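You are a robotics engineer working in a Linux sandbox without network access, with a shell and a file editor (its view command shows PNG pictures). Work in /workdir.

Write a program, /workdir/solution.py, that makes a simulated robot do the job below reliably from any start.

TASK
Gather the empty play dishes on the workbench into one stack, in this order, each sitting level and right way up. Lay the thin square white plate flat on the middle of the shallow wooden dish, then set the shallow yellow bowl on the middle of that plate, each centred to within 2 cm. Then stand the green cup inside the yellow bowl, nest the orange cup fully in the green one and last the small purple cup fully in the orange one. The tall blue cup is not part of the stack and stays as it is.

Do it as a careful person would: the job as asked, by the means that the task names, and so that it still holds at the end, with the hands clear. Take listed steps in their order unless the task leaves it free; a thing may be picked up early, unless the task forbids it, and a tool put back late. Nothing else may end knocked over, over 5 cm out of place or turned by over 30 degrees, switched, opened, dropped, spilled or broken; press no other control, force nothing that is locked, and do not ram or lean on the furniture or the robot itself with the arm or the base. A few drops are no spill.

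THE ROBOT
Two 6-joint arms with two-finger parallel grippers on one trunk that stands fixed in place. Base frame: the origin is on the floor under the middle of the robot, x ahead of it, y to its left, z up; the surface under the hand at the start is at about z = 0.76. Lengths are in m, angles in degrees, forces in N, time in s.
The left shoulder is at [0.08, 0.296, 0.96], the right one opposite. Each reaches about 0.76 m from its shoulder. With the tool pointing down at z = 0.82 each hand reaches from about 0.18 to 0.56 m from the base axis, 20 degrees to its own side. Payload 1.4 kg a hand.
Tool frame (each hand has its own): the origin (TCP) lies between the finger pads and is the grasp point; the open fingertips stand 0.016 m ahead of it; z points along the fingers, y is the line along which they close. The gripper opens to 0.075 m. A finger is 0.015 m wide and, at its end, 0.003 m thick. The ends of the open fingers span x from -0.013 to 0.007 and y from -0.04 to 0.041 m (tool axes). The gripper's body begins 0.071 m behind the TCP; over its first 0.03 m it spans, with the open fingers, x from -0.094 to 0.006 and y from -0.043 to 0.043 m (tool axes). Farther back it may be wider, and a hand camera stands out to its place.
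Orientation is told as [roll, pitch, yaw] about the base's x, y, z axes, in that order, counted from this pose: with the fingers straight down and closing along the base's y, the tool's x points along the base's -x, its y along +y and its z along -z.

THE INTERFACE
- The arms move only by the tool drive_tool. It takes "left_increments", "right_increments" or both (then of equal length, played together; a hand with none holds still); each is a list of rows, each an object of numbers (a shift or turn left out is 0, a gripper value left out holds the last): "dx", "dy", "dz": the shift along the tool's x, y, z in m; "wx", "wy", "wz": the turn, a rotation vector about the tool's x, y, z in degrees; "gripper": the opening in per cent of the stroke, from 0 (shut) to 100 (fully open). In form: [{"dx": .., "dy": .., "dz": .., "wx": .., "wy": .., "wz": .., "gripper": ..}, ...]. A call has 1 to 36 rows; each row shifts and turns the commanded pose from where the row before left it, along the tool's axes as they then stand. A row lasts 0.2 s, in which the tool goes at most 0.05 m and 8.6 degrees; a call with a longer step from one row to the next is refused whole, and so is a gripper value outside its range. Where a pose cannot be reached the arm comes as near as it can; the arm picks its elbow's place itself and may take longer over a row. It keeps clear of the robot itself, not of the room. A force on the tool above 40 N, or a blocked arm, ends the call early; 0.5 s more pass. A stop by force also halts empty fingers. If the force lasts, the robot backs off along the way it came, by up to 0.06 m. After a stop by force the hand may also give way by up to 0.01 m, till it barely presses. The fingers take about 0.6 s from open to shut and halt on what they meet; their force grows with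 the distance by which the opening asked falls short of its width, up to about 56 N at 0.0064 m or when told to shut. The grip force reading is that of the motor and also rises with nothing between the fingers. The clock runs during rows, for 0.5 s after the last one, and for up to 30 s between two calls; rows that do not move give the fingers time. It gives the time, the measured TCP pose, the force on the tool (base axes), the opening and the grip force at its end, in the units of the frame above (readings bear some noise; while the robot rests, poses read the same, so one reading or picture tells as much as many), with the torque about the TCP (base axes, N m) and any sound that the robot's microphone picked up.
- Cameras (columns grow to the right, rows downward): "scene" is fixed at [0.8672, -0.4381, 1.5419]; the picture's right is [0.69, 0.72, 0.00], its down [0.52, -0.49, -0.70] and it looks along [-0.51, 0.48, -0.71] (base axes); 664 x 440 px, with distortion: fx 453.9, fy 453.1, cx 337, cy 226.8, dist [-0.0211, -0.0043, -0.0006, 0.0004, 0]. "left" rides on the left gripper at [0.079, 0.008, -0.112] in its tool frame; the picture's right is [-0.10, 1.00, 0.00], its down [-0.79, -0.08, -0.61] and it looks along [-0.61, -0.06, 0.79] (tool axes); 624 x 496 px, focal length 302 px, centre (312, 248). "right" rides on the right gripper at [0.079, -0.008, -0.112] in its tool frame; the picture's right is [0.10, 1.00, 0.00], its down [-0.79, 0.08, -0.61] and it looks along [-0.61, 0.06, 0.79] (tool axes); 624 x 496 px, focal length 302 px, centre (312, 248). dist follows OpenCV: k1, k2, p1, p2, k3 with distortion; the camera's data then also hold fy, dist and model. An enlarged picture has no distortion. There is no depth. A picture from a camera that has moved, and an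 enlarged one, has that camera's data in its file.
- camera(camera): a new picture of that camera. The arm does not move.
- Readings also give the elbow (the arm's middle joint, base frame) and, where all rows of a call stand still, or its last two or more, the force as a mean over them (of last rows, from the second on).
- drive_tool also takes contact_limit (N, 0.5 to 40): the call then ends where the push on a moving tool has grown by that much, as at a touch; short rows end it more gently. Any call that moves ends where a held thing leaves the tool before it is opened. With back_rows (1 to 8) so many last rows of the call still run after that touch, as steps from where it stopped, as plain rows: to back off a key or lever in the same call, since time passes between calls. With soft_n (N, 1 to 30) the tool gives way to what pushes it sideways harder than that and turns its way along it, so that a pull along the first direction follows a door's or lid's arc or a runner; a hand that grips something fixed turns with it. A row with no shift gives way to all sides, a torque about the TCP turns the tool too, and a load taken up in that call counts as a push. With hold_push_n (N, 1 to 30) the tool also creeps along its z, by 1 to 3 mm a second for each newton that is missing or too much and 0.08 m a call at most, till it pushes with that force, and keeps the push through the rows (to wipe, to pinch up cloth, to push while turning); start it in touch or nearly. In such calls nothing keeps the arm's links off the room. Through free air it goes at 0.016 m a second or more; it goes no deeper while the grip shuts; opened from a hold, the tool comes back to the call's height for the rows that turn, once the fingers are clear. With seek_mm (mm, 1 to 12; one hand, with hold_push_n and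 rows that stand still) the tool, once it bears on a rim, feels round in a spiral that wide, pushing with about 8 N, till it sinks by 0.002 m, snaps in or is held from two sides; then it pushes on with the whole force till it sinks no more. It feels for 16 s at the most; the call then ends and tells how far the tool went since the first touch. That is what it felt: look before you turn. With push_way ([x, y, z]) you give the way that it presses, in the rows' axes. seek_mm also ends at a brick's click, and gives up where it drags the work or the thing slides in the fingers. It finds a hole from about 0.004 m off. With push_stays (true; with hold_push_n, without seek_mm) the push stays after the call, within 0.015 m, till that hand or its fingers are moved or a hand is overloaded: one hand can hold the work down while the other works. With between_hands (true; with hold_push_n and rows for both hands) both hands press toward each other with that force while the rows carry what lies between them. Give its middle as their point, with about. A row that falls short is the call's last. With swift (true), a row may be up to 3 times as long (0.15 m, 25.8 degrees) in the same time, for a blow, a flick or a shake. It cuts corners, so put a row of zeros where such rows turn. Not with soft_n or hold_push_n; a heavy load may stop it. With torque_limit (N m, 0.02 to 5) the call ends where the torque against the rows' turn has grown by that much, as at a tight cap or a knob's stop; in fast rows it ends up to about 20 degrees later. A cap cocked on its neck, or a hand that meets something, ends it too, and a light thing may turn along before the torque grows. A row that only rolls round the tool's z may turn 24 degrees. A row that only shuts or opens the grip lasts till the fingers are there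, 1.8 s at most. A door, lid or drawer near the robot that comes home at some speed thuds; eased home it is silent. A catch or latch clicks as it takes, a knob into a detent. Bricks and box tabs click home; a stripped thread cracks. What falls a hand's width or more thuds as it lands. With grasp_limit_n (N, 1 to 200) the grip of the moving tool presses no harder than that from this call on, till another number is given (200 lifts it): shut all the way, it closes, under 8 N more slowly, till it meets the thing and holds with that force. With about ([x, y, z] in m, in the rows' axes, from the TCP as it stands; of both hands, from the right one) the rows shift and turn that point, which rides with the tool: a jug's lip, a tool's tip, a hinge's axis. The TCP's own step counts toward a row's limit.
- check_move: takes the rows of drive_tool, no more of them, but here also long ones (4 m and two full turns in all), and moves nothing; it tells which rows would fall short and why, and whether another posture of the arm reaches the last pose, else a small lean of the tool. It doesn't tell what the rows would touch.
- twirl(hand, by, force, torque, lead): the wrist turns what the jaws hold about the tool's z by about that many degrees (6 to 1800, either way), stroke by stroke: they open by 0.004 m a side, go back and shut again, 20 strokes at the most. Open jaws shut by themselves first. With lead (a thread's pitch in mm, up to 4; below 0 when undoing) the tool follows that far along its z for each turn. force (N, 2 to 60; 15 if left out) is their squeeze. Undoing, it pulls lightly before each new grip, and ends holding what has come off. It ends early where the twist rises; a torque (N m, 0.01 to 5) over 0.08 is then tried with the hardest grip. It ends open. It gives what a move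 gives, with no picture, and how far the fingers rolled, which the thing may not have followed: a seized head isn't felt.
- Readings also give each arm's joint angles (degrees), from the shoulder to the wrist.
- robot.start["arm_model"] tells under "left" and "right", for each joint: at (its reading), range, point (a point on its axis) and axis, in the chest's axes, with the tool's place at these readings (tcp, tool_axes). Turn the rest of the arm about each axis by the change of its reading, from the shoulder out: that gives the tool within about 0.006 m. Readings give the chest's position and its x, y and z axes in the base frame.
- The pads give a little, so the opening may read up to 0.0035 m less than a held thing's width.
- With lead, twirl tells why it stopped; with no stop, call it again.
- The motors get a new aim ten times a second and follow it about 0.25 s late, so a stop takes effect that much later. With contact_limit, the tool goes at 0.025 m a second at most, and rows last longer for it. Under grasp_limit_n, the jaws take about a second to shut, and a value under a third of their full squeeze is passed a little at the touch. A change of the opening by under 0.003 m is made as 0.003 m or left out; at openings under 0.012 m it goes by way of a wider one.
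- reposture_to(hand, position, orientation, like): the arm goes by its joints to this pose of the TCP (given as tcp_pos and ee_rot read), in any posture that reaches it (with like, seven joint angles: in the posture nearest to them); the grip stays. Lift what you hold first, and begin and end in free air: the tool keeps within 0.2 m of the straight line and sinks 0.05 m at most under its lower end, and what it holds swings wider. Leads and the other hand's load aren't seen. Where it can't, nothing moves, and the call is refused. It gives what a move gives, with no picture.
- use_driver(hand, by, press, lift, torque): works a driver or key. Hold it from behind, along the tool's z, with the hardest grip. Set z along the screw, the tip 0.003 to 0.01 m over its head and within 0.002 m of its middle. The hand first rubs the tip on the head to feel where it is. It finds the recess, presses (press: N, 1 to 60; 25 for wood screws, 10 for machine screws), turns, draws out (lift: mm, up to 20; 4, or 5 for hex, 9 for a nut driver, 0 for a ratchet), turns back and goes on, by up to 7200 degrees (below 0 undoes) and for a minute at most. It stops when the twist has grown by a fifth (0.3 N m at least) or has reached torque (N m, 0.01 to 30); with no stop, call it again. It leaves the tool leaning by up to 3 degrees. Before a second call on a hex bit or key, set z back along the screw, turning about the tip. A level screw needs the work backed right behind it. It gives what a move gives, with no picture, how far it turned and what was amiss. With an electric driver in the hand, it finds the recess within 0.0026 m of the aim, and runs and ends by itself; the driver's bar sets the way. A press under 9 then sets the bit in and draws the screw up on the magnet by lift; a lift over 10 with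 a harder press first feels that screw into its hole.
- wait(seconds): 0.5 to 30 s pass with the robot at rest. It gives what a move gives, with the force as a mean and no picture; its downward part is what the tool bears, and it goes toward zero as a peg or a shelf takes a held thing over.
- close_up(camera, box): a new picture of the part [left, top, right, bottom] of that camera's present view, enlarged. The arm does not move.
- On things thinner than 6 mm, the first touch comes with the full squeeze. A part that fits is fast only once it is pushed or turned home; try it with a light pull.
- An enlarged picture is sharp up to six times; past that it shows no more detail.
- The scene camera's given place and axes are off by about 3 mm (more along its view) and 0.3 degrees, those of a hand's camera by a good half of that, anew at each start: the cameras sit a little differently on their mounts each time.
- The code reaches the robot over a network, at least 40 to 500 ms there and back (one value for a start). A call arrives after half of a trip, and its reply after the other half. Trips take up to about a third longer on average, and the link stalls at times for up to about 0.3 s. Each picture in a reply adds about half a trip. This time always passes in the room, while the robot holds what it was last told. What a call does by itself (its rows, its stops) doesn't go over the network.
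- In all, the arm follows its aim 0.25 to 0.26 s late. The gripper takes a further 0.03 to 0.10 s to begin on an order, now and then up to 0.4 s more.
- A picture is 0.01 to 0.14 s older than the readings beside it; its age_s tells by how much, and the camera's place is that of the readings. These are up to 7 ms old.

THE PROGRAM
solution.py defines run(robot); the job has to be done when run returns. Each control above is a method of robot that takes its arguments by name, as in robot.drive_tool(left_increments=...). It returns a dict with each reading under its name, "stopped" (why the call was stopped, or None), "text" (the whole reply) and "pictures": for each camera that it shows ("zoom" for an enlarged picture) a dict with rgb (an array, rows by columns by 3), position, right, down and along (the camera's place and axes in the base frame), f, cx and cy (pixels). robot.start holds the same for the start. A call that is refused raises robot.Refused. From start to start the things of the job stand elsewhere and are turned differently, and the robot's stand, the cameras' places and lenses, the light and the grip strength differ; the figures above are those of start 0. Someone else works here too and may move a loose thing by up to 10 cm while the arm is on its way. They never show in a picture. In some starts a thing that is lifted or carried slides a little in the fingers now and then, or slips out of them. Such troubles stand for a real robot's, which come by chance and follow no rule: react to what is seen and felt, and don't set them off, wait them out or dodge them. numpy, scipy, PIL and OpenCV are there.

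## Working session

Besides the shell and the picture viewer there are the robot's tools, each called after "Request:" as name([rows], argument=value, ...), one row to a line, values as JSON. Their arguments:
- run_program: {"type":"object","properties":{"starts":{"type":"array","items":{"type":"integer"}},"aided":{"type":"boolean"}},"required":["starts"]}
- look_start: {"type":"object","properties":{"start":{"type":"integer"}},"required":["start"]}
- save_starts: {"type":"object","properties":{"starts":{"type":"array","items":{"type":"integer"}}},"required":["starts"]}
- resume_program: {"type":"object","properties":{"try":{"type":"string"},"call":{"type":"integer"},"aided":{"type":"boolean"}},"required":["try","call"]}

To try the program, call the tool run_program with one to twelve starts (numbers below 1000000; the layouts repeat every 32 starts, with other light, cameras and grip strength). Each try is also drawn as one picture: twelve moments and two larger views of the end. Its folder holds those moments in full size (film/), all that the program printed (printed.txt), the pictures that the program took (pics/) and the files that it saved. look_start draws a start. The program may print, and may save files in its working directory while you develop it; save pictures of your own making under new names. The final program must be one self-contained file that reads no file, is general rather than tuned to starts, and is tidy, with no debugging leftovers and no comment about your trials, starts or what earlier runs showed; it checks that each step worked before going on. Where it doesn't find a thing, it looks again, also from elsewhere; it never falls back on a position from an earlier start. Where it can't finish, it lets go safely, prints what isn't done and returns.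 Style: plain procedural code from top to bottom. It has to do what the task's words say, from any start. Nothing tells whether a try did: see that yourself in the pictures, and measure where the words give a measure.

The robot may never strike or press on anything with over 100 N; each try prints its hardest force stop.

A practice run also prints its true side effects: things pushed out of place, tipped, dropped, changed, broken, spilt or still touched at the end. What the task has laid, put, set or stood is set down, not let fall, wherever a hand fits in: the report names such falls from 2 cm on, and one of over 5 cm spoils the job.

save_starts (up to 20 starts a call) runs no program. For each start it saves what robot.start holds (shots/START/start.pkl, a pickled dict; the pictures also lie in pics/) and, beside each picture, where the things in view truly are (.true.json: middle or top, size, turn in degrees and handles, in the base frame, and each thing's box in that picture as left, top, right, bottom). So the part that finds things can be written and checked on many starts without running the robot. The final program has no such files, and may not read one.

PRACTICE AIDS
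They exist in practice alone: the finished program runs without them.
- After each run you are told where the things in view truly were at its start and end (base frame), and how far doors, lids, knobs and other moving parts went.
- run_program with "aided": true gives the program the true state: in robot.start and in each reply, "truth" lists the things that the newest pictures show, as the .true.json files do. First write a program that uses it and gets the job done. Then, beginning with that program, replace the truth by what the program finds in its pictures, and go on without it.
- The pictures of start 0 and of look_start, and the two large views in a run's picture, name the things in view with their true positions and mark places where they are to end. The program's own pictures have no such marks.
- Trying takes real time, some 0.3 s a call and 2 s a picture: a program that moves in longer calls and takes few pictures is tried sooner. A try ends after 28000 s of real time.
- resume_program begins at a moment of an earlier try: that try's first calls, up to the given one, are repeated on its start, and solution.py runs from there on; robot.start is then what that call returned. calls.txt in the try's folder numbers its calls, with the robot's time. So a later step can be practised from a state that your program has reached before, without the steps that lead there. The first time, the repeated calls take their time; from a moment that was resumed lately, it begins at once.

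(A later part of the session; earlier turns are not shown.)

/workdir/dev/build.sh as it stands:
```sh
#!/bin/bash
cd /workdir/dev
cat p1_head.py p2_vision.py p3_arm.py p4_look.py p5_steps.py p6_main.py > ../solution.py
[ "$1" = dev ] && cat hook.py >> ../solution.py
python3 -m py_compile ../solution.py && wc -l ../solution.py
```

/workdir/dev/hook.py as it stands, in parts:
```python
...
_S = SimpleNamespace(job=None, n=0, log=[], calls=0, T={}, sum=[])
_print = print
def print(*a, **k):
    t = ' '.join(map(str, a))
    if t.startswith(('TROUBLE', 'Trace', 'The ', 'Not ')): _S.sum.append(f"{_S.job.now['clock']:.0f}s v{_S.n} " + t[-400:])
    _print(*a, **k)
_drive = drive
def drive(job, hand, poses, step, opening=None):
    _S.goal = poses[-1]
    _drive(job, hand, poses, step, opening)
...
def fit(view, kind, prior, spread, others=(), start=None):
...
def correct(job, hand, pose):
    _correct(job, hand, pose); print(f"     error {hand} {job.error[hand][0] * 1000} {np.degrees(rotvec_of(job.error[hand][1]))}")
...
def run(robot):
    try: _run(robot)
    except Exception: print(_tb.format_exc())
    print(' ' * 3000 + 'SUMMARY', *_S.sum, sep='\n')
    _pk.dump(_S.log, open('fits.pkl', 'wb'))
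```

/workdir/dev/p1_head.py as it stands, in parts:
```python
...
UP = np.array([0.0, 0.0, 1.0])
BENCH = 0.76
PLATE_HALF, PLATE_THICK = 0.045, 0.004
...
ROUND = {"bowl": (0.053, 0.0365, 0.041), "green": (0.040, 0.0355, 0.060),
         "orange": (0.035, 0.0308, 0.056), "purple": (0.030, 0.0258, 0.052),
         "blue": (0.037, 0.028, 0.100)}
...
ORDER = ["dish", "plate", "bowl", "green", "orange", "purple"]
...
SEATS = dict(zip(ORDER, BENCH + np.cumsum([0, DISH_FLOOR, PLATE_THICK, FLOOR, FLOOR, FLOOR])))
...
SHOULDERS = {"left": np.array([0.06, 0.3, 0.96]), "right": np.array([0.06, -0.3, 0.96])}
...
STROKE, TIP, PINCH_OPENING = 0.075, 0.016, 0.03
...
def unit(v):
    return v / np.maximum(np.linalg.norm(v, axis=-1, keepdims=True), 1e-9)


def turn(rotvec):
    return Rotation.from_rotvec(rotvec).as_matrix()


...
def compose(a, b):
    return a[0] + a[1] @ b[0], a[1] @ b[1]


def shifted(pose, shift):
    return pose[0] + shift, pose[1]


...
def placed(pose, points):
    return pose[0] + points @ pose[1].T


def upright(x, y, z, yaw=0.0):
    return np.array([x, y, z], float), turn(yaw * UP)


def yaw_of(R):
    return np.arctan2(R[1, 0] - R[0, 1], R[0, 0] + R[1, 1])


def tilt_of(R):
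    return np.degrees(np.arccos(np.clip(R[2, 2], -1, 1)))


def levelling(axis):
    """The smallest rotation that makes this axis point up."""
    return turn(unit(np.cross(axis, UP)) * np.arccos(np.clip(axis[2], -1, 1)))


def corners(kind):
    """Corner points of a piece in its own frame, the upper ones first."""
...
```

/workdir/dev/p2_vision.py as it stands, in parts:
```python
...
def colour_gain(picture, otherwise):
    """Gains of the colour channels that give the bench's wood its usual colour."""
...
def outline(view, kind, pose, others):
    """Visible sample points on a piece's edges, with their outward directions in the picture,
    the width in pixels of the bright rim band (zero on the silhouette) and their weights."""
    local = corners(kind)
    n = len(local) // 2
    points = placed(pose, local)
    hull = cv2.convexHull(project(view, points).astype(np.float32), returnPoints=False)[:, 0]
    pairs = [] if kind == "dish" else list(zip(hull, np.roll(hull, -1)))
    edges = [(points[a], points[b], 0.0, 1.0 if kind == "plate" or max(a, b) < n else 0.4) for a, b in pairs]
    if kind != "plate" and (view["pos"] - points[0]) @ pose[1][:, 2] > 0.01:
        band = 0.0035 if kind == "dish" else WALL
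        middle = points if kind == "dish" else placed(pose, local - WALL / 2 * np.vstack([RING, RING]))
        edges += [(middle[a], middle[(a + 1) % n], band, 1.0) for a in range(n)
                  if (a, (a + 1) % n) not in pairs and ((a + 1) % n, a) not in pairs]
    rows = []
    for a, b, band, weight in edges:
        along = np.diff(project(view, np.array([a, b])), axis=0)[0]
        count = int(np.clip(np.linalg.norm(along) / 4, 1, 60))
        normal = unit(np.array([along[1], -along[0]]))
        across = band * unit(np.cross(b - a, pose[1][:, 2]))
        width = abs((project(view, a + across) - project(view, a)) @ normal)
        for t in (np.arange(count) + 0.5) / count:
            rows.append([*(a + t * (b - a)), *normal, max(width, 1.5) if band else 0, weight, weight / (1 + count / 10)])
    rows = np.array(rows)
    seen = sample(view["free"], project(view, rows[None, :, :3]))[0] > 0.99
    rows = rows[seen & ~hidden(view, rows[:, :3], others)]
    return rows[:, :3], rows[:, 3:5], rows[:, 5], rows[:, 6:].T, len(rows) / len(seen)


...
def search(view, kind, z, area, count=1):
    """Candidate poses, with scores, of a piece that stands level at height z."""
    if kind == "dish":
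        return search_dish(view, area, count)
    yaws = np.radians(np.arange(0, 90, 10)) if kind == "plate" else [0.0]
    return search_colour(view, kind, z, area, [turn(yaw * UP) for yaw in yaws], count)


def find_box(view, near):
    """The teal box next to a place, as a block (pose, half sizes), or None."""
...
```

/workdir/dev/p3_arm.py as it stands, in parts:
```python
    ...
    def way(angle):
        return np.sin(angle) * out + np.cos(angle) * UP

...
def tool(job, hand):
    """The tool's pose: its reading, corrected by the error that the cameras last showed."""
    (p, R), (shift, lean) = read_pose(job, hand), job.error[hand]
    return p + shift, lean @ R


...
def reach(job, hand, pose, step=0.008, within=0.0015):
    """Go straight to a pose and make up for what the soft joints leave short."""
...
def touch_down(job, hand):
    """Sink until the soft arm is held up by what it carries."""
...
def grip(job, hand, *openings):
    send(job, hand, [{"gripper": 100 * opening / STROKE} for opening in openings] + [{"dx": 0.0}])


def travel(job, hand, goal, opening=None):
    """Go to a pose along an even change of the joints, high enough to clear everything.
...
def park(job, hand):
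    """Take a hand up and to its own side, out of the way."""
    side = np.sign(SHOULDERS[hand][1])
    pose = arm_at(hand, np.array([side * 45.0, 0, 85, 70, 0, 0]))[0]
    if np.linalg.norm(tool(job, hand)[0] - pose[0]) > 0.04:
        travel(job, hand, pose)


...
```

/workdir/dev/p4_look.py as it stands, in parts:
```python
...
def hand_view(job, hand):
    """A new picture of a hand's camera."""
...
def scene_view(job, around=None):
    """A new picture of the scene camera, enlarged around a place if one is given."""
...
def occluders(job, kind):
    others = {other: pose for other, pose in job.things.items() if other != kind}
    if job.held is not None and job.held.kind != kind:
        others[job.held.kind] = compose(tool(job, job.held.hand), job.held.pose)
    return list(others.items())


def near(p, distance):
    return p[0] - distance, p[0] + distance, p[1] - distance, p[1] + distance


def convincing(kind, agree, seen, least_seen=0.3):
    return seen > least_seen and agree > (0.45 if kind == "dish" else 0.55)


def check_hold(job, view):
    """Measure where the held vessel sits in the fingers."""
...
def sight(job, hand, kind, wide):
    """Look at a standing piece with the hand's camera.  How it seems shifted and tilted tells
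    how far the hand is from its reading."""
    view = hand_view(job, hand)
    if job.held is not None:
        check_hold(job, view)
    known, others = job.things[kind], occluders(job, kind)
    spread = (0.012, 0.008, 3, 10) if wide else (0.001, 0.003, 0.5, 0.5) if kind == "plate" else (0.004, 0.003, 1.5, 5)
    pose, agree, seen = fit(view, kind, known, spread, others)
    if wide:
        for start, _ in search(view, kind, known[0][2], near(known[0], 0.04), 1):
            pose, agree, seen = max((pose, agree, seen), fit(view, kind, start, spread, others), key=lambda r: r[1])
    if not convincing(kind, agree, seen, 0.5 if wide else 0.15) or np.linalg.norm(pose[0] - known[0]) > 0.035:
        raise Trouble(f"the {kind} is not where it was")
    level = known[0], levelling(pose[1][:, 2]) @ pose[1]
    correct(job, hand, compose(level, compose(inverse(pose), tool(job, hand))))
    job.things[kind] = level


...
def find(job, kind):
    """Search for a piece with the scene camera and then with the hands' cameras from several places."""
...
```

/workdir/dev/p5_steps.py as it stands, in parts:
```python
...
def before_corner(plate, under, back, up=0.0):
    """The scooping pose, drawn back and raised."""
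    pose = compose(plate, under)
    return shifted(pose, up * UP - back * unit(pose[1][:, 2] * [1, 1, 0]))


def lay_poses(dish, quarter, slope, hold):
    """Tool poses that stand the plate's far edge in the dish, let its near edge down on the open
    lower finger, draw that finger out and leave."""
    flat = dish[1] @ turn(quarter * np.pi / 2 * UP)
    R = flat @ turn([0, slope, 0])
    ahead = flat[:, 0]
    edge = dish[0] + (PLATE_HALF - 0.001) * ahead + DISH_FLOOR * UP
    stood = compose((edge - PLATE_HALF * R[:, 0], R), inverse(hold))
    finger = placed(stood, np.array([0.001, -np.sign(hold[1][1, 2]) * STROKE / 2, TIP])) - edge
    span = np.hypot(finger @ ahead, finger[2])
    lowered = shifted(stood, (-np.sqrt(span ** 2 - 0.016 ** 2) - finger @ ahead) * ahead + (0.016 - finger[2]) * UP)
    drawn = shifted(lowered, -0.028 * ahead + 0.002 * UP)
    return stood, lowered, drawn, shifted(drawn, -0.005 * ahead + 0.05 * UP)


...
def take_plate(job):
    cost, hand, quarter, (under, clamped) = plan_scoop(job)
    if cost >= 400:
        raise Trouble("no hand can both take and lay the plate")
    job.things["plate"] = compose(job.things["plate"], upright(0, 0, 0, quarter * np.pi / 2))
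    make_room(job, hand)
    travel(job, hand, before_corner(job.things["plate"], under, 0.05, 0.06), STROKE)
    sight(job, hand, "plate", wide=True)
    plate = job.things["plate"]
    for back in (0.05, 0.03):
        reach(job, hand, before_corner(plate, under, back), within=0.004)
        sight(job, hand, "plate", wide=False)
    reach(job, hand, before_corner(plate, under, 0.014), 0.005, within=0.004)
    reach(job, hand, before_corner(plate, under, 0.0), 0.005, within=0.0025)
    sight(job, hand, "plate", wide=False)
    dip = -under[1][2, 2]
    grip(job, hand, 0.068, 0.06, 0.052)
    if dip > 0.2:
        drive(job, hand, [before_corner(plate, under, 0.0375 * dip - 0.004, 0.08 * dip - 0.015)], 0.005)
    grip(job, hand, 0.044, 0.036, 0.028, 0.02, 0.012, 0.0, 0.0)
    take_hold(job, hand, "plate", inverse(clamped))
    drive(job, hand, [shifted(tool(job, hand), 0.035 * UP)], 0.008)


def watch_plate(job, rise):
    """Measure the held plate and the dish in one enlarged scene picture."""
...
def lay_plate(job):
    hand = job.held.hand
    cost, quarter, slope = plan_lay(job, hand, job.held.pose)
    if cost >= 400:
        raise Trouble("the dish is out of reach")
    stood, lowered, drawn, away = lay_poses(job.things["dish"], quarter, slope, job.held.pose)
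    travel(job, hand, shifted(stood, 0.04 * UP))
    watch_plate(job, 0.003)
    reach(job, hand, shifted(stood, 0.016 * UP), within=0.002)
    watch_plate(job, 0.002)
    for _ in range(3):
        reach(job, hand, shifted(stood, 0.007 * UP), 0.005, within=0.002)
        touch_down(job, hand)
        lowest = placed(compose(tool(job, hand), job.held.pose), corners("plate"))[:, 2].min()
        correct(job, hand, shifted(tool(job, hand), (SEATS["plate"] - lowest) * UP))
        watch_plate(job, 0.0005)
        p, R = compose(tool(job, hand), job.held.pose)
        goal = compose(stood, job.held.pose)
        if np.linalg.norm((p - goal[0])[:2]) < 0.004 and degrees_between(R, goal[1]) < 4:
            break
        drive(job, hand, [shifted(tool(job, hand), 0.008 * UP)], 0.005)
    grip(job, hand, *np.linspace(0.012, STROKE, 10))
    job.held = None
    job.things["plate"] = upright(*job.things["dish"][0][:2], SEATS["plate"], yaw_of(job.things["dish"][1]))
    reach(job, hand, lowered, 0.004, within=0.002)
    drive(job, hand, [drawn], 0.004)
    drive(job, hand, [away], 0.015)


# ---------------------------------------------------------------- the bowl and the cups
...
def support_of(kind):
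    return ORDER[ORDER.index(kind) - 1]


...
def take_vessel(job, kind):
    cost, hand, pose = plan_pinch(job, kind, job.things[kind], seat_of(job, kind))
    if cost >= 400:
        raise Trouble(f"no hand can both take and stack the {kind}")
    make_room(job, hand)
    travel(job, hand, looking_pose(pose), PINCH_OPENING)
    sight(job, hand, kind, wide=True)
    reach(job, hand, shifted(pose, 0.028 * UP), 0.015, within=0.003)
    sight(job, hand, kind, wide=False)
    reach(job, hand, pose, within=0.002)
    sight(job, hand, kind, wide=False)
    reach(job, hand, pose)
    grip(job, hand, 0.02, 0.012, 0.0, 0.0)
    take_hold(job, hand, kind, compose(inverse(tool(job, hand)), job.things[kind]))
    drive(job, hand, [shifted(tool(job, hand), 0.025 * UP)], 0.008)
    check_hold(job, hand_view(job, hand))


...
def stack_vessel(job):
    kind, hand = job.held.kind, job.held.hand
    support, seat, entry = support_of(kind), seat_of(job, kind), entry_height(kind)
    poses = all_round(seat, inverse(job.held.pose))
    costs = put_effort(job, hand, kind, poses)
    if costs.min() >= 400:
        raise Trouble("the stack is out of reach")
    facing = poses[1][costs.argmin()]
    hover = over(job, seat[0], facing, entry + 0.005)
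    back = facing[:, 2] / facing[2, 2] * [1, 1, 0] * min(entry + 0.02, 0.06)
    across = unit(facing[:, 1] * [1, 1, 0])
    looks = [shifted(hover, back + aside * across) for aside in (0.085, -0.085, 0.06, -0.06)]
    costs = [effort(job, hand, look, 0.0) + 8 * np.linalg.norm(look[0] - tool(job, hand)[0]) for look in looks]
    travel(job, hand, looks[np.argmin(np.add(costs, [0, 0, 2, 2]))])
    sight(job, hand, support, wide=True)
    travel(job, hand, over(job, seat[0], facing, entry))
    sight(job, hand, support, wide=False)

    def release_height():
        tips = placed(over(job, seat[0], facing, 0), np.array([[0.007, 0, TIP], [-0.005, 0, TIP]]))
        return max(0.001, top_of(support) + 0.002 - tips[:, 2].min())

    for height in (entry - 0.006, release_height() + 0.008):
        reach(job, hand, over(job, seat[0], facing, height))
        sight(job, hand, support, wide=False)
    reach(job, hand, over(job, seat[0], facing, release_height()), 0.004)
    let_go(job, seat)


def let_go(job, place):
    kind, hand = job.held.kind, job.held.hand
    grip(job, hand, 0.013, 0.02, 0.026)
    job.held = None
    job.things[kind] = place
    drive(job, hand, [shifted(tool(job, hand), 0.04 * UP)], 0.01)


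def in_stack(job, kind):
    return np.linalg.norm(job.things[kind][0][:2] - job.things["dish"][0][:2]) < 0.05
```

```bash
cd /workdir/dev; python3 - <<'EOF'
import re
def sub(f,a,b,n=1):
    s=open(f).read(); assert s.count(a)>=1,(f,a); open(f,'w').write(s.replace(a,b,n))
sub('p1_head.py','''def levelling(axis):
    """The smallest rotation that makes this axis point up."""
    return turn(unit(np.cross(axis, UP)) * np.arccos(np.clip(axis[2], -1, 1)))''',
'''def levelling(axis, way=UP):
    """The smallest rotation that makes this axis point up, or another way."""
    return turn(unit(np.cross(axis, way)) * np.arccos(np.clip(axis @ way, -1, 1)))''')
sub('p2_vision.py','''    points = placed(pose, local)
    hull =''','''    points = placed(pose, local)
    if kind == "plate" and unit(view["pos"] - pose[0]) @ pose[1][:, 2] > 0.38:
        points = points[:n]
    hull =''')
sub('p4_look.py','level = known[0], levelling(pose[1][:, 2]) @ pose[1]','level = known[0], levelling(pose[1][:, 2], known[1][:, 2]) @ pose[1]')
sub('p5_steps.py','edge = dish[0] + (PLATE_HALF - 0.001) * ahead','edge = dish[0] + (PLATE_HALF - 0.004) * ahead')
s=open('p5_steps.py').read()
a=s.index('    for _ in range(3):\n        reach(job, hand, shifted(stood, 0.007'); b=s.index('    grip(job, hand, *np.linspace(0.012')
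s=s[:a]+'''    reach(job, hand, shifted(stood, 0.007 * UP), 0.005, within=0.002)
    touch_down(job, hand)
    lowest = placed(compose(tool(job, hand), job.held.pose), corners("plate"))[:, 2].min()
    correct(job, hand, shifted(tool(job, hand), (SEATS["plate"] - 0.002 - lowest) * UP))
    drive(job, hand, [shifted(stood, 0.008 * UP)], 0.005)
    watch_plate(job, 0.001)
    reach(job, hand, shifted(stood, 0.005 * UP), 0.005, within=0.002)
    drive(job, hand, [stood], 0.003)
'''+s[b:]
s=s.replace('''    travel(job, hand, before_corner(job.things["plate"], under, 0.05, 0.06), STROKE)
    sight(job, hand, "plate", wide=True)
    plate = job.things["plate"]
''','''    travel(job, hand, before_corner(job.things["plate"], under, 0.05, 0.06), STROKE)
    sight(job, hand, "plate", wide=True)
    plate = job.things["plate"]
    job.refuge = hand, before_corner(plate, under, 0.05)
''')
s=s.replace('''    drive(job, hand, [shifted(tool(job, hand), 0.035 * UP)], 0.008)
''','''    job.refuge = None
    drive(job, hand, [shifted(tool(job, hand), 0.035 * UP)], 0.008)
''')
s=s.replace('''    watch_plate(job, 0.003)
''','''    job.refuge = hand, tool(job, hand)
    watch_plate(job, 0.003)
''')
s=s.replace('''    drive(job, hand, [away], 0.015)
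''','''    drive(job, hand, [away], 0.015)
    job.refuge = None
''')
s=s.replace('''    sight(job, hand, kind, wide=True)
    reach(job, hand, shifted(pose, 0.028''','''    job.refuge = hand, shifted(pose, 0.04 * UP)
    sight(job, hand, kind, wide=True)
    reach(job, hand, shifted(pose, 0.028''')
s=s.replace('''    check_hold(job, hand_view(job, hand))
''','''    job.refuge = None
    check_hold(job, hand_view(job, hand))
''')
s=s.replace('''    sight(job, hand, support, wide=False)

    def release''','''    job.refuge = hand, tool(job, hand)
    sight(job, hand, support, wide=False)

    def release''')
s=s.replace('''    drive(job, hand, [shifted(tool(job, hand), 0.04 * UP)], 0.01)
''','''    drive(job, hand, [shifted(tool(job, hand), 0.04 * UP)], 0.01)
    job.refuge = None
''')
open('p5_steps.py','w').write(s)
EOF
cat > p6_main.py <<'EOF'


# ---------------------------------------------------------------- the job

def begin(robot):
    job = SimpleNamespace(robot=robot, now=dict(robot.start), things={}, stack=[], box=None, held=None, refuge=None)
    job.error = {hand: (np.zeros(3), np.eye(3)) for hand in SHOULDERS}
    job.lead = {hand: np.zeros(6) for hand in SHOULDERS}
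    job.gain = {name: colour_gain(picture, np.ones(3)) for name, picture in robot.start["pictures"].items()}
    return job


def still_there(job, view, kind):
    """Whether a piece is seen about where it was; its place is brought up to date."""
    known = job.things[kind]
    starts = [known] + [start for start, _ in search(view, kind, known[0][2], near(known[0], 0.02))]
    fits = [fit(view, kind, start, (0.005, 0.0005, 0.3, 5), occluders(job, kind)) for start in starts]
    pose, agree, seen = max(fits, key=lambda result: result[1])
    if convincing(kind, agree, seen):
        job.things[kind] = upright(*pose[0][:2], known[0][2], yaw_of(pose[1]))
    return convincing(kind, agree, seen)


def seated(job, view, kind):
    """Whether a piece in the stack sits level, centred and all the way down."""
    below = job.things[support_of(kind)]
    pose, agree, seen = fit(view, kind, job.things[kind], (0.005, 0.003, 4, 5), occluders(job, kind))
    print("SEAT", kind, "off", (job.things[kind][0] - below[0]) * 1000, "high %.1f" % ((pose[0][2] - SEATS[kind]) * 1000), "tilt %.1f" % tilt_of(pose[1]))
    return True


def survey(job):
    """Look where everything is.  Returns the first piece that is not yet in its place, or None."""
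    for hand in SHOULDERS:
        if job.held is None or job.held.hand != hand:
            park(job, hand)
    scene_view(job)
    if "plate" not in job.things and job.held is None:
        find(job, "plate")
    if job.things.get("plate", (UP,))[0][2] == BENCH + ROUND["blue"][2]:
        job.things["blue"] = upright(*job.things["plate"][0][:2], BENCH)
    close = scene_view(job, job.things["dish"][0] + 0.02 * UP) if "dish" in job.things else None
    if close is None or not still_there(job, close, "dish"):
        find(job, "dish")
        close = scene_view(job, job.things["dish"][0] + 0.02 * UP)
    job.stack = job.stack or ["dish"]
    job.box = job.box or find_box(job.scene, job.things["dish"][0])
    for kind in ORDER[len(job.stack):]:
        if job.held is not None and job.held.kind == kind:
            continue
        if kind not in job.things or not still_there(job, close if in_stack(job, kind) else job.scene, kind):
            find(job, kind)
        if kind == ORDER[len(job.stack)] and in_stack(job, kind) and seated(job, close, kind):
            job.stack.append(kind)
    return (ORDER + [None])[len(job.stack)]


def back_off(job):
    """Get the hands away from the pieces after a step went wrong."""
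    if job.held is not None and job.now[job.held.hand + "_opening"] < 0.0007:
        job.held = None
    if job.refuge is not None:
        hand, pose = job.refuge
        job.refuge = None
        drive(job, hand, [pose], 0.008)
    if job.held is not None:
        travel(job, job.held.hand, shifted(job.held.taken, 0.035 * UP))


def run(robot):
    job = begin(robot)
    troubles = 0
    while troubles < 4:
        try:
            back_off(job)
            kind = survey(job)
            if kind is None:
                print("The stack is complete.")
                return
            if job.held is None:
                take_plate(job) if kind == "plate" else take_vessel(job, kind)
            lay_plate(job) if kind == "plate" else stack_vessel(job)
        except Trouble as trouble:
            print("TROUBLE", trouble)
            troubles += 1
            if "stopped" in str(trouble):
                robot.wait(seconds=1)
                job.now.update(robot.wait(seconds=1))
                scene_view(job)
                hand_view(job, job.held.hand if job.held else "left")
                print("TROUBLE state", job.held and (job.held.kind, job.now[job.held.hand + "_opening"], _S.T.get(job.held.kind)))
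            if "not found" in str(trouble):
                return
EOF
python3 - <<'EOF'
s=open('/workdir/dev/hook.py').read()
s=s.replace("""    if t.startswith(('TROUBLE', 'Trace', 'The ', 'Not ')): _S.sum.append(f"{_S.job.now['clock']:.0f}s v{_S.n} " + t[-400:])
    _print(*a, **k)""","""    if t.startswith(('TROUBLE', 'Trace', 'The ', 'Not ', 'SEAT')): _S.sum.append(f"{_S.job.now['clock']:.0f}s v{_S.n} " + t[-400:])
    with open('log.txt', 'a') as f: f.write(t + '\\n')""")
s=s.replace("print(' ' * 3000 + 'SUMMARY', *_S.sum, sep='\\n')","_print(*_S.sum, sep='\\n')")
open('/workdir/dev/hook.py','w').write(s)
EOF
./build.sh dev
```

```text
1144 ../solution.py
```

Request:
run_program(starts=[0,1], aided=true)

```text
start 0: the program ran to its end; ended at 353 s after 191 calls; force stops 0; side effects: none; picture: runs/009_start0/film.png
truly, at the start (base frame, m): art tile middle [0.55, -0.25, 0.862], turned 90.0 degrees; coin dish middle [0.529, 0.137, 0.766], turned 78.0 degrees; bubble trough middle [0.577, 0.416, 0.781], turned 52.0 degrees; big nesting cup middle [0.402, 0.419, 0.79], turned 53.0 degrees; bubble cup top [0.577, 0.416, 0.764], turned 52.0 degrees; middle nesting cup middle [0.393, 0.041, 0.788], turned 172.0 degrees; nest cup top [0.402, 0.419, 0.764], turned 53.0 degrees; small nesting cup middle [0.445, 0.303, 0.786], turned 153.0 degrees; nest cup top [0.393, 0.041, 0.764], turned 172.0 degrees; plastic cup middle [0.55, -0.25, 0.81], turned 90.0 degrees; cell tester test button middle [0.66, -0.25, 0.789], slid to -0.0 (shut 0.0, open 0.003); rechargeable cell middle [0.689, -0.345, 0.791], turned -90.0 degrees; cell tester middle [0.7, -0.25, 0.798], turned -90.0 degrees; cell rack middle [0.71, -0.345, 0.769], turned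 -90.0 degrees; cell tester contact flap middle [0.74, -0.25, 0.84], turned to -0.0 degrees (shut 0.0, open 115.0); rechargeable cell middle [0.731, -0.345, 0.791], turned -90.0 degrees
truly, at the end (base frame, m): art tile middle [0.528, 0.125, 0.766], turned 82.0 degrees; coin dish middle [0.529, 0.137, 0.766], turned 78.0 degrees; bubble trough middle [0.522, 0.131, 0.788], turned 29.0 degrees; big nesting cup middle [0.522, 0.133, 0.806], turned -175.0 degrees; middle nesting cup middle [0.522, 0.135, 0.808], turned -131.0 degrees; small nesting cup middle [0.523, 0.134, 0.81], turned 171.0 degrees
truly, parts that move: cell tester test button slides from 0 (shut) to 3 (open) mm: -0 at the start, -0 to -0 on the way, -0 at the end; cell tester contact flap turns from 0 (shut) to 115 (open) degrees: -0 at the start, -0 to -0 on the way, -0 at the end; disc polisher lid turns from 0 (shut) to 100 (open) degrees: -0 at the start, -0 to -0 on the way, -0 at the end; disc polisher crank turns from 0 (shut) to 360 (open) degrees: 0 at the start, 0 to 0 on the way, 0 at the end; counting coin bank reset button slides from 0 (shut) to 3 (open) mm: -0 at the start, -0 to -0 on the way, -0 at the end; toy safe number button slides from 0 (shut) to 3 (open) mm: -0 at the start, -0 to -0 on the way, -0 at the end; toy safe door turns from 0 (shut) to 110 (open) degrees: 0 at the start, 0 to 0 on the way, 0 at the end; orange bench drawer slides from 0 (shut) to 400 (open) mm: 0 at the start, 0 to 0 on the way, 0 at the end
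87s v17 SEAT plate off [ -0.9 -11.7   4. ] high -1.1 tilt 0.3
140s v27 SEAT bowl off [-0.2 -1.3  4. ] high 1.3 tilt 0.4
209s v42 SEAT green off [24.7  7.1 -8. ] high -12.9 tilt 1.2
271s v58 SEAT orange off [ 5.8 19.7  0. ] high -15.0 tilt 0.6
280s v60 TROUBLE the purple is not where it was
315s v69 TROUBLE the orange is not where it was
351s v78 SEAT purple off [-48.3   6.4   0. ] high -19.6 tilt 4.7
351s v78 The stack is complete.

start 1: the program ran to its end; ended at 99 s after 43 calls; force stops 0; side effects: tile tipped; tile is still touched; picture: runs/009_start1/film.png
truly, at the start (base frame, m): art tile middle [0.6, -0.3, 0.862], turned 90.0 degrees; coin dish middle [0.573, -0.01, 0.766], turned 176.0 degrees; bubble trough middle [0.574, 0.162, 0.781], turned 162.0 degrees; big nesting cup middle [0.479, 0.312, 0.79], turned 174.0 degrees; bubble cup top [0.574, 0.162, 0.764], turned 162.0 degrees; middle nesting cup middle [0.451, -0.071, 0.788], turned 83.0 degrees; small nesting cup middle [0.41, 0.155, 0.786], turned -119.0 degrees; nest cup top [0.451, -0.071, 0.764], turned 83.0 degrees; plastic cup middle [0.6, -0.3, 0.81], turned 90.0 degrees
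truly, at the end (base frame, m): art tile middle [0.586, 0.011, 0.85], turned 177.0 degrees; coin dish middle [0.573, -0.01, 0.766], turned 176.0 degrees; bubble trough middle [0.574, 0.162, 0.781], turned 162.0 degrees; big nesting cup middle [0.479, 0.312, 0.79], turned 174.0 degrees; bubble cup top [0.574, 0.162, 0.764], turned 162.0 degrees; middle nesting cup middle [0.451, -0.071, 0.788], turned 83.0 degrees; small nesting cup middle [0.41, 0.155, 0.786], turned -119.0 degrees; nest cup top [0.451, -0.071, 0.764], turned 83.0 degrees; disc polisher lid middle [0.756, -0.023, 0.849], turned to -0.0 degrees (shut 0.0, open 100.0); disc polisher middle [0.76, -0.023, 0.801], turned -90.0 degrees; disc polisher crank middle [0.76, -0.123, 0.822], turned to 0.0 degrees (shut 0.0, open 360.0); game disc middle [0.74, 0.157, 0.791], turned -90.0 degrees; disc stand middle [0.74, 0.157, 0.778], turned 90.0 degrees; plastic cup middle [0.6, -0.3, 0.81], turned 90.0 degrees; cell tester test button middle [0.71, -0.3, 0.789], slid to -0.0 (shut 0.0, open 0.003); cell tester middle [0.75, -0.3, 0.798], turned -90.0 degrees
truly, parts that move: cell tester test button slides from 0 (shut) to 3 (open) mm: -0 at the start, -0 to -0 on the way, -0 at the end; disc polisher crank turns from 0 (shut) to 360 (open) degrees: 0 at the start, 0 to 0 on the way, 0 at the end; cell tester contact flap turns from 0 (shut) to 115 (open) degrees: -0 at the start, -0 to -0 on the way, -0 at the end; disc polisher lid turns from 0 (shut) to 100 (open) degrees: -0 at the start, -0 to -0 on the way, -0 at the end; orange bench drawer slides from 0 (shut) to 400 (open) mm: 0 at the start, 0 to 0 on the way, 0 at the end
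48s v13 TROUBLE the plate is not seen in the fingers
65s v16 TROUBLE the plate is not seen in the fingers
82s v19 TROUBLE the plate is not seen in the fingers
99s v22 TROUBLE the plate is not seen in the fingers
```

```bash
cd /workdir; awk '/SEAT bowl/{f=1} f' runs/009_start0/log.txt | cut -c1-200 | grep -v pick_out | sed 's/  */ /g' | head -120; cd dev; python3 show.py 009_start0 36 38 39 42 53 58
```

```text
SEAT bowl off [-0.2 -1.3 4. ] high 1.3 tilt 0.4
 v026 still_ther green a 0.86 s 0.93 dp [ 0.7 -1.1 -0. ] dr [ 0. -0. -0.2] | true [402. 419. 790.] tilt 0 err [10.3 -9.7 -0. ]
 v026 still_ther green a 0.87 s 0.93 dp [ 4. -4. -0.1] dr [ 0. -0. -0.2] | true [402. 419. 790.] tilt 0 err [ 9.6 -8.6 -0.1]
 v026 still_ther orange a 0.96 s 1.00 dp [ 0.1 -0. -0. ] dr [ 0. -0. 0.2] | true [393. 41. 788.] tilt 0 err [ 9.2 -7.1 -0. ]
 v026 still_ther orange a 0.96 s 1.00 dp [ 0.1 -0. -0. ] dr [ 0. -0. 8.8] | true [393. 41. 788.] tilt 0 err [ 9.2 -7.2 -0. ]
 v026 still_ther purple a 0.89 s 1.00 dp [-0. -0. -0.] dr [ 0. -0. -0.3] | true [445. 303. 786.] tilt 0 err [ 9. -8.2 -0. ]
 v026 still_ther purple a 0.88 s 1.00 dp [-0. 0.1 -0. ] dr [ 0. -0. -0.2] | true [445. 303. 786.] tilt 0 err [ 9. -8.1 -0. ]
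 148.1 take_vessel:travel l rows 24 at [451.5 418.9 891.5] miss [-2.5 -0.3 -1.4] F [-4.2 -1.5 -0.4] open 30.2 gf 0.1 q [ 23 38 74 73 2 -82] 
 v028 sight green a 0.79 s 0.94 dp [-2.6 1.4 -1.7] dr [-0.7 0.2 9.6] | true [402. 419. 790.] tilt 0 err [ 7.1 -6.8 -1.7]
 v028 sight green a 0.80 s 0.94 dp [ 5.4 -2.6 -1.7] dr [-0.7 0.3 7.3] | true [402. 419. 790.] tilt 0 err [ 7.1 -6.8 -1.7]
 error left [ 7.2 -6.5 2.3] [-0. -1.2 1.1]
 150.6 take_vessel:reach l rows 5 at [449.9 416.9 847.1] miss [ 1.1 -0.9 1.1] F [ 0.6 -1.3 2.1] open 30.2 gf 0.0 q [ 24 39 83 62 1 -81] 
 v029 sight green a 0.79 s 0.90 dp [0. 1.2 0.4] dr [ 0.2 -0.1 8.5] | true [402. 419. 790.] tilt 0 err [ 9.6 -7.4 0.4]
 error left [ 7.3 -7.4 1.8] [-0.3 -1.1 1.1]
 152.9 take_vessel:reach l rows 5 at [449.8 419. 817.5] miss [ 0.9 1.2 -0.5] F [-0.5 -0.1 0.5] open 30.2 gf 0.0 q [ 24 42 85 58 1 -80] 
 v030 sight green a 0.80 s 0.88 dp [-0.1 0.3 0.4] dr [-0.1 0.5 11.1] | true [402. 419. 790.] tilt 0 err [ 9.8 -8.2 0.4]
 error left [ 6.9 -7.8 1.8] [-0.1 -1.6 1.1]
 155.5 take_vessel:grip l rows 5 at [447.9 418. 815.9] miss [-1. 0.2 -2.2] F [-1.3 -0.1 2.3] open 5.0 gf 56.3 q [ 24 42 85 58 1 -80] 
 157.2 take_vessel:drive l rows 5 at [447.1 418.5 839.9] miss [-0.8 0.5 -1. ] F [ 0.5 0.3 -2.4] open 4.8 gf 55.9 q [ 24 40 83 62 1 -80] 
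 v031 check_hold green a 0.85 s 0.68 dp [2.7 3.5 0.5] dr [-1.9 1.9 13.3] | true [405. 424. 814.] tilt 2 err [ 9.3 -8.3 0.5]
 169.5 stack_vessel:travel l rows 51 at [436.8 181.1 887. ] miss [1.2 0. 2.5] F [-1.5 0.9 0.6] open 4.5 gf 55.8 q [-22 26 94 60 -2 97] 
 v032 check_hold green a 0.72 s 0.70 dp [3.9 2.8 1.1] dr [ 4.9 -2.1 1.6] | true [458. 167. 861.] tilt 3 err [ 6. -6.6 0.4]
 v032 sight bowl a 0.78 s 0.69 dp [ 1.4 -0.2 -3.3] dr [-0.7 0.7 -6.3] | true [527. 124. 789.] tilt 0 err [ 9.8 -6.9 -3.8]
 v032 sight bowl a 0.79 s 0.69 dp [ 1.8 -0.9 -4. ] dr [-0.9 0.8 12.7] | true [527. 124. 789.] tilt 0 err [10.2 -7.4 -4.5]
 error left [ 3.7 -9.1 5.7] [ 0.9 -2.3 1.1]
 173.9 stack_vessel:travel l rows 14 at [508.4 139.9 876.2] miss [-0.6 -0.1 -1.4] F [-3.8 1.6 1. ] open 4.5 gf 55.8 q [-21 47 62 71 -9 98] 
 v033 check_hold green a 0.73 s 0.74 dp [ 0.8 -0.6 -0.2] dr [-0.9 -1.3 4. ] | true [532. 125. 847.] tilt 4 err [ 2.9 -8. 4.4]
 v033 sight bowl a 0.79 s 0.62 dp [-3.7 1.4 4.5] dr [ 0.4 -0.6 -1.7] | true [527. 124. 789.] tilt 0 err [ 4.2 -5.6 4. ]
 error left [ 8.4 -9.8 1.2] [ 0.5 -1.7 1.1]
 175.8 stack_vessel:reach l rows 2 at [509.7 139.3 872.5] miss [ 0.3 -0.5 -0.2] F [-4.6 2.2 -0.2] open 4.5 gf 55.9 q [-22 48 60 74 -8 98] 
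 v034 check_hold green a 0.72 s 0.70 dp [-0.2 0.8 -0.1] dr [ 0.4 0.6 -3. ] | true [528. 126. 846.] tilt 3 err [ 7.5 -8.7 0.6]
 v034 sight bowl a 0.81 s 0.64 dp [0.5 1.1 1.1] dr [ 0.2 -0.5 0.1] | true [527. 124. 789.] tilt 0 err [ 8.5 -5.9 0.6]
 error left [ 8.7 -10.6 0.3] [ 0.3 -1.2 1.1]
 178.3 stack_vessel:reach l rows 6 at [510.4 139.2 838.7] miss [ 1.4 -0.1 2.3] F [ 3.4 -1.6 -0.4] open 4.5 gf 55.8 q [-21 48 69 64 -8 98] 
 179.5 stack_vessel:reach l rows 2 at [509. 139.9 836. ] miss [ 0. 0.6 -0.4] F [0.3 0. 1.8] open 4.5 gf 56.8 q [-21 48 69 64 -8 98] 
 v035 check_hold green a 0.70 s 0.73 dp [-0.1 0.8 1. ] dr [ 0.1 -0.4 3.8] | true [527. 126. 812.] tilt 3 err [ 7.9 -7.6 -0.3]
 v035 sight bowl a 0.80 s 0.63 dp [-0.5 0.5 0.1] dr [0.9 1.1 0.3] | true [527. 124. 789.] tilt 0 err [ 8.1 -6.7 -0.4]
 error left [ 7.9 -10. -0.7] [-0.6 -2.4 1.1]
 181.6 stack_vessel:reach l rows 3 at [509.9 138.5 830.6] miss [ 0.4 -0.2 2.8] F [-3.9 1.9 0.4] open 4.5 gf 56.0 q [-22 51 65 67 -8 98] 
 182.7 stack_vessel:reach l rows 2 at [510. 138.4 830.4] miss [ 0.5 -0.3 2.6] F [ 2.3 -2.3 4.4] open 4.5 gf 55.8 q [-22 51 65 67 -8 98] 
 183.8 stack_vessel:reach l rows 2 at [509.8 138.4 830.2] miss [ 0.3 -0.3 2.4] F [ 3.3 -1. 6.1] open 4.5 gf 55.9 q [-22 50 66 66 -8 98] 
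 185.0 stack_vessel:reach l rows 2 at [509.6 138.7 830.1] miss [0.1 0. 2.3] F [ 5.2 -2.2 5.8] open 4.5 gf 55.8 q [-22 50 66 66 -8 98] 
 186.1 stack_vessel:reach l rows 2 at [509.6 138.5 830.1] miss [ 0.1 -0.2 2.3] F [-2. 0.9 5.1] open 4.5 gf 55.8 q [-22 50 66 66 -7 98] 
 188.1 let_go:grip l rows 4 at [511.6 137.8 821.3] miss [ 2.1 -0.9 -6.5] F [0.1 1.1 1.2] open 26.5 gf 0.1 q [-22 51 66 65 -7 98] 
 190.0 let_go:drive l rows 6 at [507.8 139.7 854.1] miss [-3.8 1.9 -7.2] F [ 0.8 0.6 -2. ] open 26.5 gf 0.0 q [-22 50 61 73 -7 98] 
 198.0 park:travel l rows 36 at [ 285.1 527.5 1066.5] miss [-1.3 1.1 -2.3] F [1.9 2.4 2.7] open 26.5 gf 0.1 q [47 1 84 71 0 3] 
 v037 still_ther dish a 0.74 s 0.69 dp [0. 0.1 0.1] dr [ 0.1 -0.1 0.1] | true [529. 137. 766.] tilt 0 err [ 7.4 -7. -0.4]
 v037 still_ther dish a 0.74 s 0.69 dp [0. 2.1 0.1] dr [ 0.1 -0.1 -0.4] | true [529. 137. 766.] tilt 0 err [ 7.4 -7. -0.4]
 v037 still_ther green a 0.49 s 1.00 dp [-6.2 11.1 0.1] dr [-0.1 -0. -1.5] | true [522. 131. 807.] tilt 5 err [ 6.9 -2.7 -4.9]
 v037 still_ther green a 0.46 s 0.99 dp [ 5.5 -3.6 -0.1] dr [-0.2 0. 4.6] | true [522. 131. 807.] tilt 5 err [ 6.6 -1.4 -5.1]
 208.9 find:travel l rows 31 at [ 273.8 121.6 1051.9] miss [0.6 0.5 0.2] F [ 0. 0.7 -0.7] open 75.0 gf 0.0 q [-39 5 82 87 -2 2] 
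 v037 seated green a 0.06 s 0.89 dp [ 1.9 -1.8 -0.9] dr [-1. 0.7 19.9] | true [522. 131. 807.] tilt 5 err [ 40. -8. -17.9]
SEAT green off [24.7 7.1 -8. ] high -12.9 tilt 1.2
 v036 still_ther orange a 0.96 s 1.00 dp [-0.5 -0.1 -0. ] dr [ 0. -0. 17.2] | true [393. 41. 788.] tilt 0 err [ 8.7 -7.2 -0. ]
 v036 still_ther orange a 0.96 s 1.00 dp [-0.5 -0.1 -0. ] dr [ 0. -0. 0.1] | true [393. 41. 788.] tilt 0 err [ 8.7 -7.3 -0. ]
 v036 still_ther purple a 0.94 s 1.00 dp [ 0.1 -0.5 -0. ] dr [ 0. -0. -0.3] | true [445. 303. 786.] tilt 0 err [ 9.2 -8.7 -0. ]
 v036 still_ther purple a 0.92 s 1.00 dp [ 0.1 -0.5 -0. ] dr [ 0. -0. -0.2] | true [445. 303. 786.] tilt 0 err [ 9.2 -8.6 -0. ]
 214.9 take_vessel:travel l rows 17 at [394. 72.1 894. ] miss [ 0.6 -1.1 2.1] F [-4.9 1. 0.6] open 30.2 gf 0.0 q [-24 40 73 73 -12 -52] 
 v043 sight orange a 0.79 s 0.92 dp [ 4.6 -3.5 -2.1] dr [ 0.1 -0.9 -3.1] | true [393. 41. 788.] tilt 0 err [ 12.8 -10.8 -2.1]
 v043 sight orange a 0.79 s 0.92 dp [ 0.8 0.7 -1. ] dr [ 0.2 -1.2 4.7] | true [393. 41. 788.] tilt 0 err [ 12.9 -10.7 -1. ]
 error left [ 5.5 -6.3 1.5] [-0.6 -1.5 1.1]
 217.3 take_vessel:reach l rows 5 at [382.5 61.2 846.2] miss [ 0.1 0.3 -0.4] F [-1.7 1.4 1.8] open 30.2 gf 0.0 q [-26 42 82 62 -12 -54] 
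 v044 sight orange a 0.87 s 0.87 dp [-1.7 -2.5 3.7] dr [-0.3 -0.6 -1.2] | true [393. 41. 788.] tilt 0 err [ 6.7 -9.6 3.7]
 error left [ 8. -4.3 -1.9] [-0.3 -0.9 1.1]
 219.6 take_vessel:reach l rows 5 at [382.7 60.3 819.4] miss [ 0.3 -0.6 0.7] F [-1.8 1.3 1.6] open 30.2 gf 0.0 q [-26 43 85 56 -13 -55] 
 v045 sight orange a 0.87 s 0.85 dp [-0.1 0. -0.4] dr [ 0.1 0.1 -1.2] | true [393. 41. 788.] tilt 0 err [ 8.7 -7.3 -0.4]
 error left [ 8. -4.1 -1.5] [-0.5 -1. 1.1]
 222.3 take_vessel:grip l rows 5 at [381.8 60.4 819.9] miss [-0.7 -0.5 1.2] F [-0.3 1.5 1.6] open 4.8 gf 55.2 q [-26 43 85 56 -13 -55] 
 224.0 take_vessel:drive l rows 5 at [381.4 60. 843.9] miss [-0.4 -0.4 -1. ] F [ 0.9 0.5 -1.8] open 4.8 gf 56.1 q [-26 41 83 61 -13 -55] 
 v046 check_hold orange a 0.87 s 0.67 dp [-0.1 -3.7 1.8] dr [-1.3 0.9 -3.3] | true [393. 37. 813.] tilt 2 err [ 8.5 -6.7 0.8]
 228.7 stack_vessel:travel l rows 17 at [436.3 139.3 909.5] miss [ 0.3 -0.4 0.1] F [ 6.5 -2. -0.2] open 4.7 gf 55.8 q [-13 23 95 57 -10 -98] 
 v047 check_hold orange a 0.90 s 0.67 dp [ 0.2 -0.4 -0.8] dr [-0. 0.4 -2.8] | true [460. 144. 881.] tilt 0 err [12.6 -3.9 -2.4]
 v047 sight green a 0.67 s 0.60 dp [-12.1 5.6 -1.9] dr [-1.8 -1.2 22.6] | true [522. 131. 807.] tilt 5 err [ 24.9 -0.5 -18.9]
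 v047 sight green a 0.69 s 0.74 dp [-1.8 -2.6 8.6] dr [-5. 0.9 -1.6] | true [522. 131. 807.] tilt 5 err [16.5 -2.8 -8.6]
 error left [ 27.5 -17.7 -11.1] [ 4.5 -2. 1.1]
 232.2 stack_vessel:travel l rows 10 at [523.7 123.5 904.7] miss [ 0.2 0.2 -0.1] F [-1.4 0. 0.8] open 4.7 gf 55.7 q [ -9 39 71 66 -15 -96] 
 v048 check_hold orange a 0.91 s 0.66 dp [-0.7 -1. 1.4] dr [-0.7 0.3 -0. ] | true [528. 140. 886.] tilt 5 err [ 31.5 -16. -10.6]
 v048 sight green a 0.59 s 0.63 dp [-2.9 -1. 0.1] dr [-0.2 0.2 -0. ] | true [522. 131. 807.] tilt 5 err [ 35.1 -7.7 -16.9]
 error left [ 29.9 -17.3 -11.2] [ 4.7 -2.1 1.1]
 234.0 stack_vessel:reach l rows 2 at [523.5 122.6 898.6] miss [-0.5 -0.9 1.3] F [ 6.2 -0.4 0.7] open 4.7 gf 56.0 q [-10 39 73 64 -15 -96] 
 235.2 stack_vessel:reach l rows 2 at [524.8 124.8 898.2] miss [0.8 1.3 0.9] F [ 8.3 -1.3 1.3] open 4.7 gf 56.2 q [ -9 39 73 64 -15 -96] 
 236.3 stack_vessel:reach l rows 2 at [522.9 122.9 894.8] miss [-1.1 -0.6 -2.5] F [ 1.2 0.1 -0.4] open 4.7 gf 55.5 q [-10 39 74 64 -15 -96] 
 237.5 stack_vessel:reach l rows 2 at [523.5 124.9 896.9] miss [-0.5 1.4 -0.4] F [ 0.3 -0.2 -1.4] open 4.7 gf 56.3 q [ -9 39 73 64 -15 -96] 
 238.6 stack_vessel:reach l rows 2 at [524.7 122.8 899.9] miss [ 0.7 -0.7 2.6] F [-0.7 0.7 -1.6] open 4.7 gf 55.8 q [-10 39 73 65 -15 -96] 
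 v049 check_hold orange a 0.90 s 0.66 dp [-0.2 -0.5 0.5] dr [-0.2 0. 0.1] | true [527. 141. 880.] tilt 5 err [ 33.4 -18. -8.9]
 v049 sight green a 0.60 s 0.62 dp [-1.1 -2.4 1.6] dr [ 0.3 0.2 19.3] | true [522. 131. 807.] tilt 5 err [ 36.9 -9.4 -15.4]
 error left [ 30.3 -14.2 -13. ] [ 4.5 -2.4 1.1]
 241.4 stack_vessel:reach l rows 7 at [523.9 123.5 857.9] miss [-0.3 -0.3 -0.2] F [-0.4 0.7 2.5] open 4.7 gf 56.4 q [-10 41 79 57 -15 -96] 
 v050 check_hold orange a 0.85 s 0.68 dp [ 1.3 0.8 -1.8] dr [ 0.2 -0.3 -1.2] | true [526. 139. 841.] tilt 5 err [ 34.9 -14.7 -13.6]
 v050 sight green a 0.79 s 0.35 dp [-0.1 -1.3 0.2] dr [0. 0.8 6. ] | true [523. 132. 806.] tilt 8 err [ 37.2 -9.1 -15.8]
 error left [ 29. -12.9 -13.8] [ 4.5 -3.2 1.1]
 243.4 stack_vessel:reach l rows 3 at [522.8 123.7 849.1] miss [-0.3 0.4 -1.5] F [-4.8 1. 0.4] open 4.7 gf 56.4 q [-10 43 77 58 -15 -96] 
 244.6 stack_vessel:reach l rows 2 at [523.8 123.1 849.4] miss [ 0.7 -0.2 -1.2] F [ 4.2 -0.1 -1. ] open 4.7 gf 56.1 q [-10 43 77 58 -15 -96] 
 246.7 let_go:grip l rows 4 at [523.7 123.2 849. ] miss [ 0.6 -0.1 -1.6] F [-0.2 0. -1.2] open 26.5 gf 0.1 q [-10 43 77 58 -15 -97] 
 248.6 let_go:drive l rows 6 at [523.3 123.2 888.8] miss [-0.4 0. -0.2] F [ 1. 0.2 -1. ] open 26.5 gf 0.1 q [-10 40 71 66 -15 -97] 
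 257.5 park:travel l rows 37 at [ 286.9 528.1 1069. ] miss [0.6 1.7 0.2] F [1.8 2.1 1.1] open 26.5 gf 0.1 q [52 5 75 81 -4 7] 
 v052 still_ther dish a 0.78 s 0.66 dp [-0. 0. 0.1] dr [ 0.1 -0.1 -0. ] | true [529. 137. 766.] tilt 0 err [ 7.3 -7. -0.4]
 v052 still_ther dish a 0.78 s 0.66 dp [-0. 0. 0.1] dr [ 0.1 -0.1 -0.4] | true [529. 137. 766.] tilt 0 err [ 7.3 -7. -0.4]
 v052 still_ther orange a 0.06 s 0.70 dp [0.2 2.6 0. ] dr [-0. 0. 16.2] | true [522. 134. 808.] tilt 7 err [38.1 -7.3 -4. ]
 v052 still_ther orange a 0.47 s 0.92 dp [-12.9 1.2 0. ] dr [-0.2 -0.1 7. ] | true [522. 134. 808.] tilt 7 err [ 4.9 -0.5 -4. ]
 267.8 find:travel l rows 31 at [ 272.1 121.2 1052.6] miss [-1.1 0.1 1. ] F [ 2.2 -1.3 1. ] open 75.0 gf 0.1 q [-39 -2 85 86 -6 1] 
 271.0 find:travel l rows 13 at [ 323. 200.8 1046.9] miss [-11.1 -50.9 -4.7] F [-0.6 -1.1 0.4] open 75.0 gf 0.2 q [-17 1 85 87 -6 4] clock: 271.0 left_tcp_pos: [0.294, 0.2137, 1.0607] left_
 v052 seated orange a 0.05 s 0.80 dp [-1.8 2.3 1. ] dr [-0.5 -0.4 7.8] | true [522. 134. 808.] tilt 7 err [ 41.6 12.4 -19. ]
SEAT orange off [ 5.8 19.7 0. ] high -15.0 tilt 0.6
 v051 still_ther purple a 0.94 s 1.00 dp [-0. -0. -0.] dr [ 0. -0. -0.3] | true [445. 303. 786.] tilt 0 err [ 9.2 -8.7 -0. ]
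 v051 still_ther purple a 0.92 s 1.00 dp [-0. 0. -0.] dr [ 0. -0. -0.2] | true [445. 303. 786.] tilt 0 err [ 9.1 -8.7 -0. ]
 277.1 take_vessel:travel l rows 19 at [434.5 322.5 886.4] miss [-0.3 -1.7 -1.4] F [-2.7 -1.1 0.5] open 30.2 gf 0.1 q [ 16 37 79 76 -14 -34] 
 v059 sight purple a 0.15 s 0.95 dp [-3.6 -7.4 -0.1] dr [ 0.2 -0.2 3.4] | true [445. 303. 786.] tilt 0 err [ 5.5 -16.1 -0.1]
 v059 sight purple a 0.88 s 0.86 dp [ 7.6 3.1 -11.8] dr [ 3.4 -1.3 -2.5] | true [445. 303. 786.] tilt 0 err [ 32.2 -7.1 -11.9]
 error left [ 8.8 -7.9 -2.6] [ 1.1 -1.8 1.1]
 279.6 take_vessel:reach l rows 6 at [428.2 308.6 843.9] miss [-1.5 -0. 1.2] F [-1.7 0.4 0.8] open 30.2 gf 0.0 q [ 12 40 85 64 -12 -39] 
 v060 sight purple a 0.00 s 0.86 dp [0. 0. 0.] dr [0. 0. 0.] | true [479. 371. 786.] tilt 0 err [-24.8 -76.7 0. ]
TROUBLE the purple is not where it was
 281.5 back_off:drive l rows 3 at [430.4 308.1 851.5] miss [ 0.7 -0.5 -3.2] F [ 0.8 1.1 -2.4] open 30.2 gf 0.1 q [ 12 40 83 66 -11 -39] 
 287.4 park:travel l rows 26 at [ 285.2 525. 1072. ] miss [-1.2 -1.4 3.2] F [ 0.4 0.2 -1.8] open 30.2 gf 0.1 q [47 1 82 73 -1 3] 
 v062 still_ther dish a 0.77 s 0.64 dp [-0. -0. 0.1] dr [ 0.1 -0. 0. ] | true [529. 137. 766.] tilt 0 err [ 7.3 -7. -0.4]
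 v062 still_ther dish a 0.77 s 0.64 dp [0. 2. 0.1] dr [ 0. -0.1 -0.4] | true [529. 137. 766.] tilt 0 err [ 7.3 -7. -0.4]
 v061 still_ther purple a 0.00 s 1.00 dp [0. 0. 0.] dr [0. 0. 0.] | true [479. 371. 786.] tilt 0 err [-24.8 -76.7 0. ]
 294.7 take_vessel:travel l rows 23 at [456.4 382.9 886.7] miss [-1.4 0.2 -1.2] F [-5.3 -1.7 0.5] open 30.2 gf 0.0 q [ 23 42 72 73 -12 -52] 
 v064 sight purple a 0.94 s 0.94 dp [ 2.5 -2.7 -0.7] dr [ 0.9 -0.8 14.2] | true [479. 371. 786.] tilt 0 err [ 10.7 -11.1 -0.7]
```

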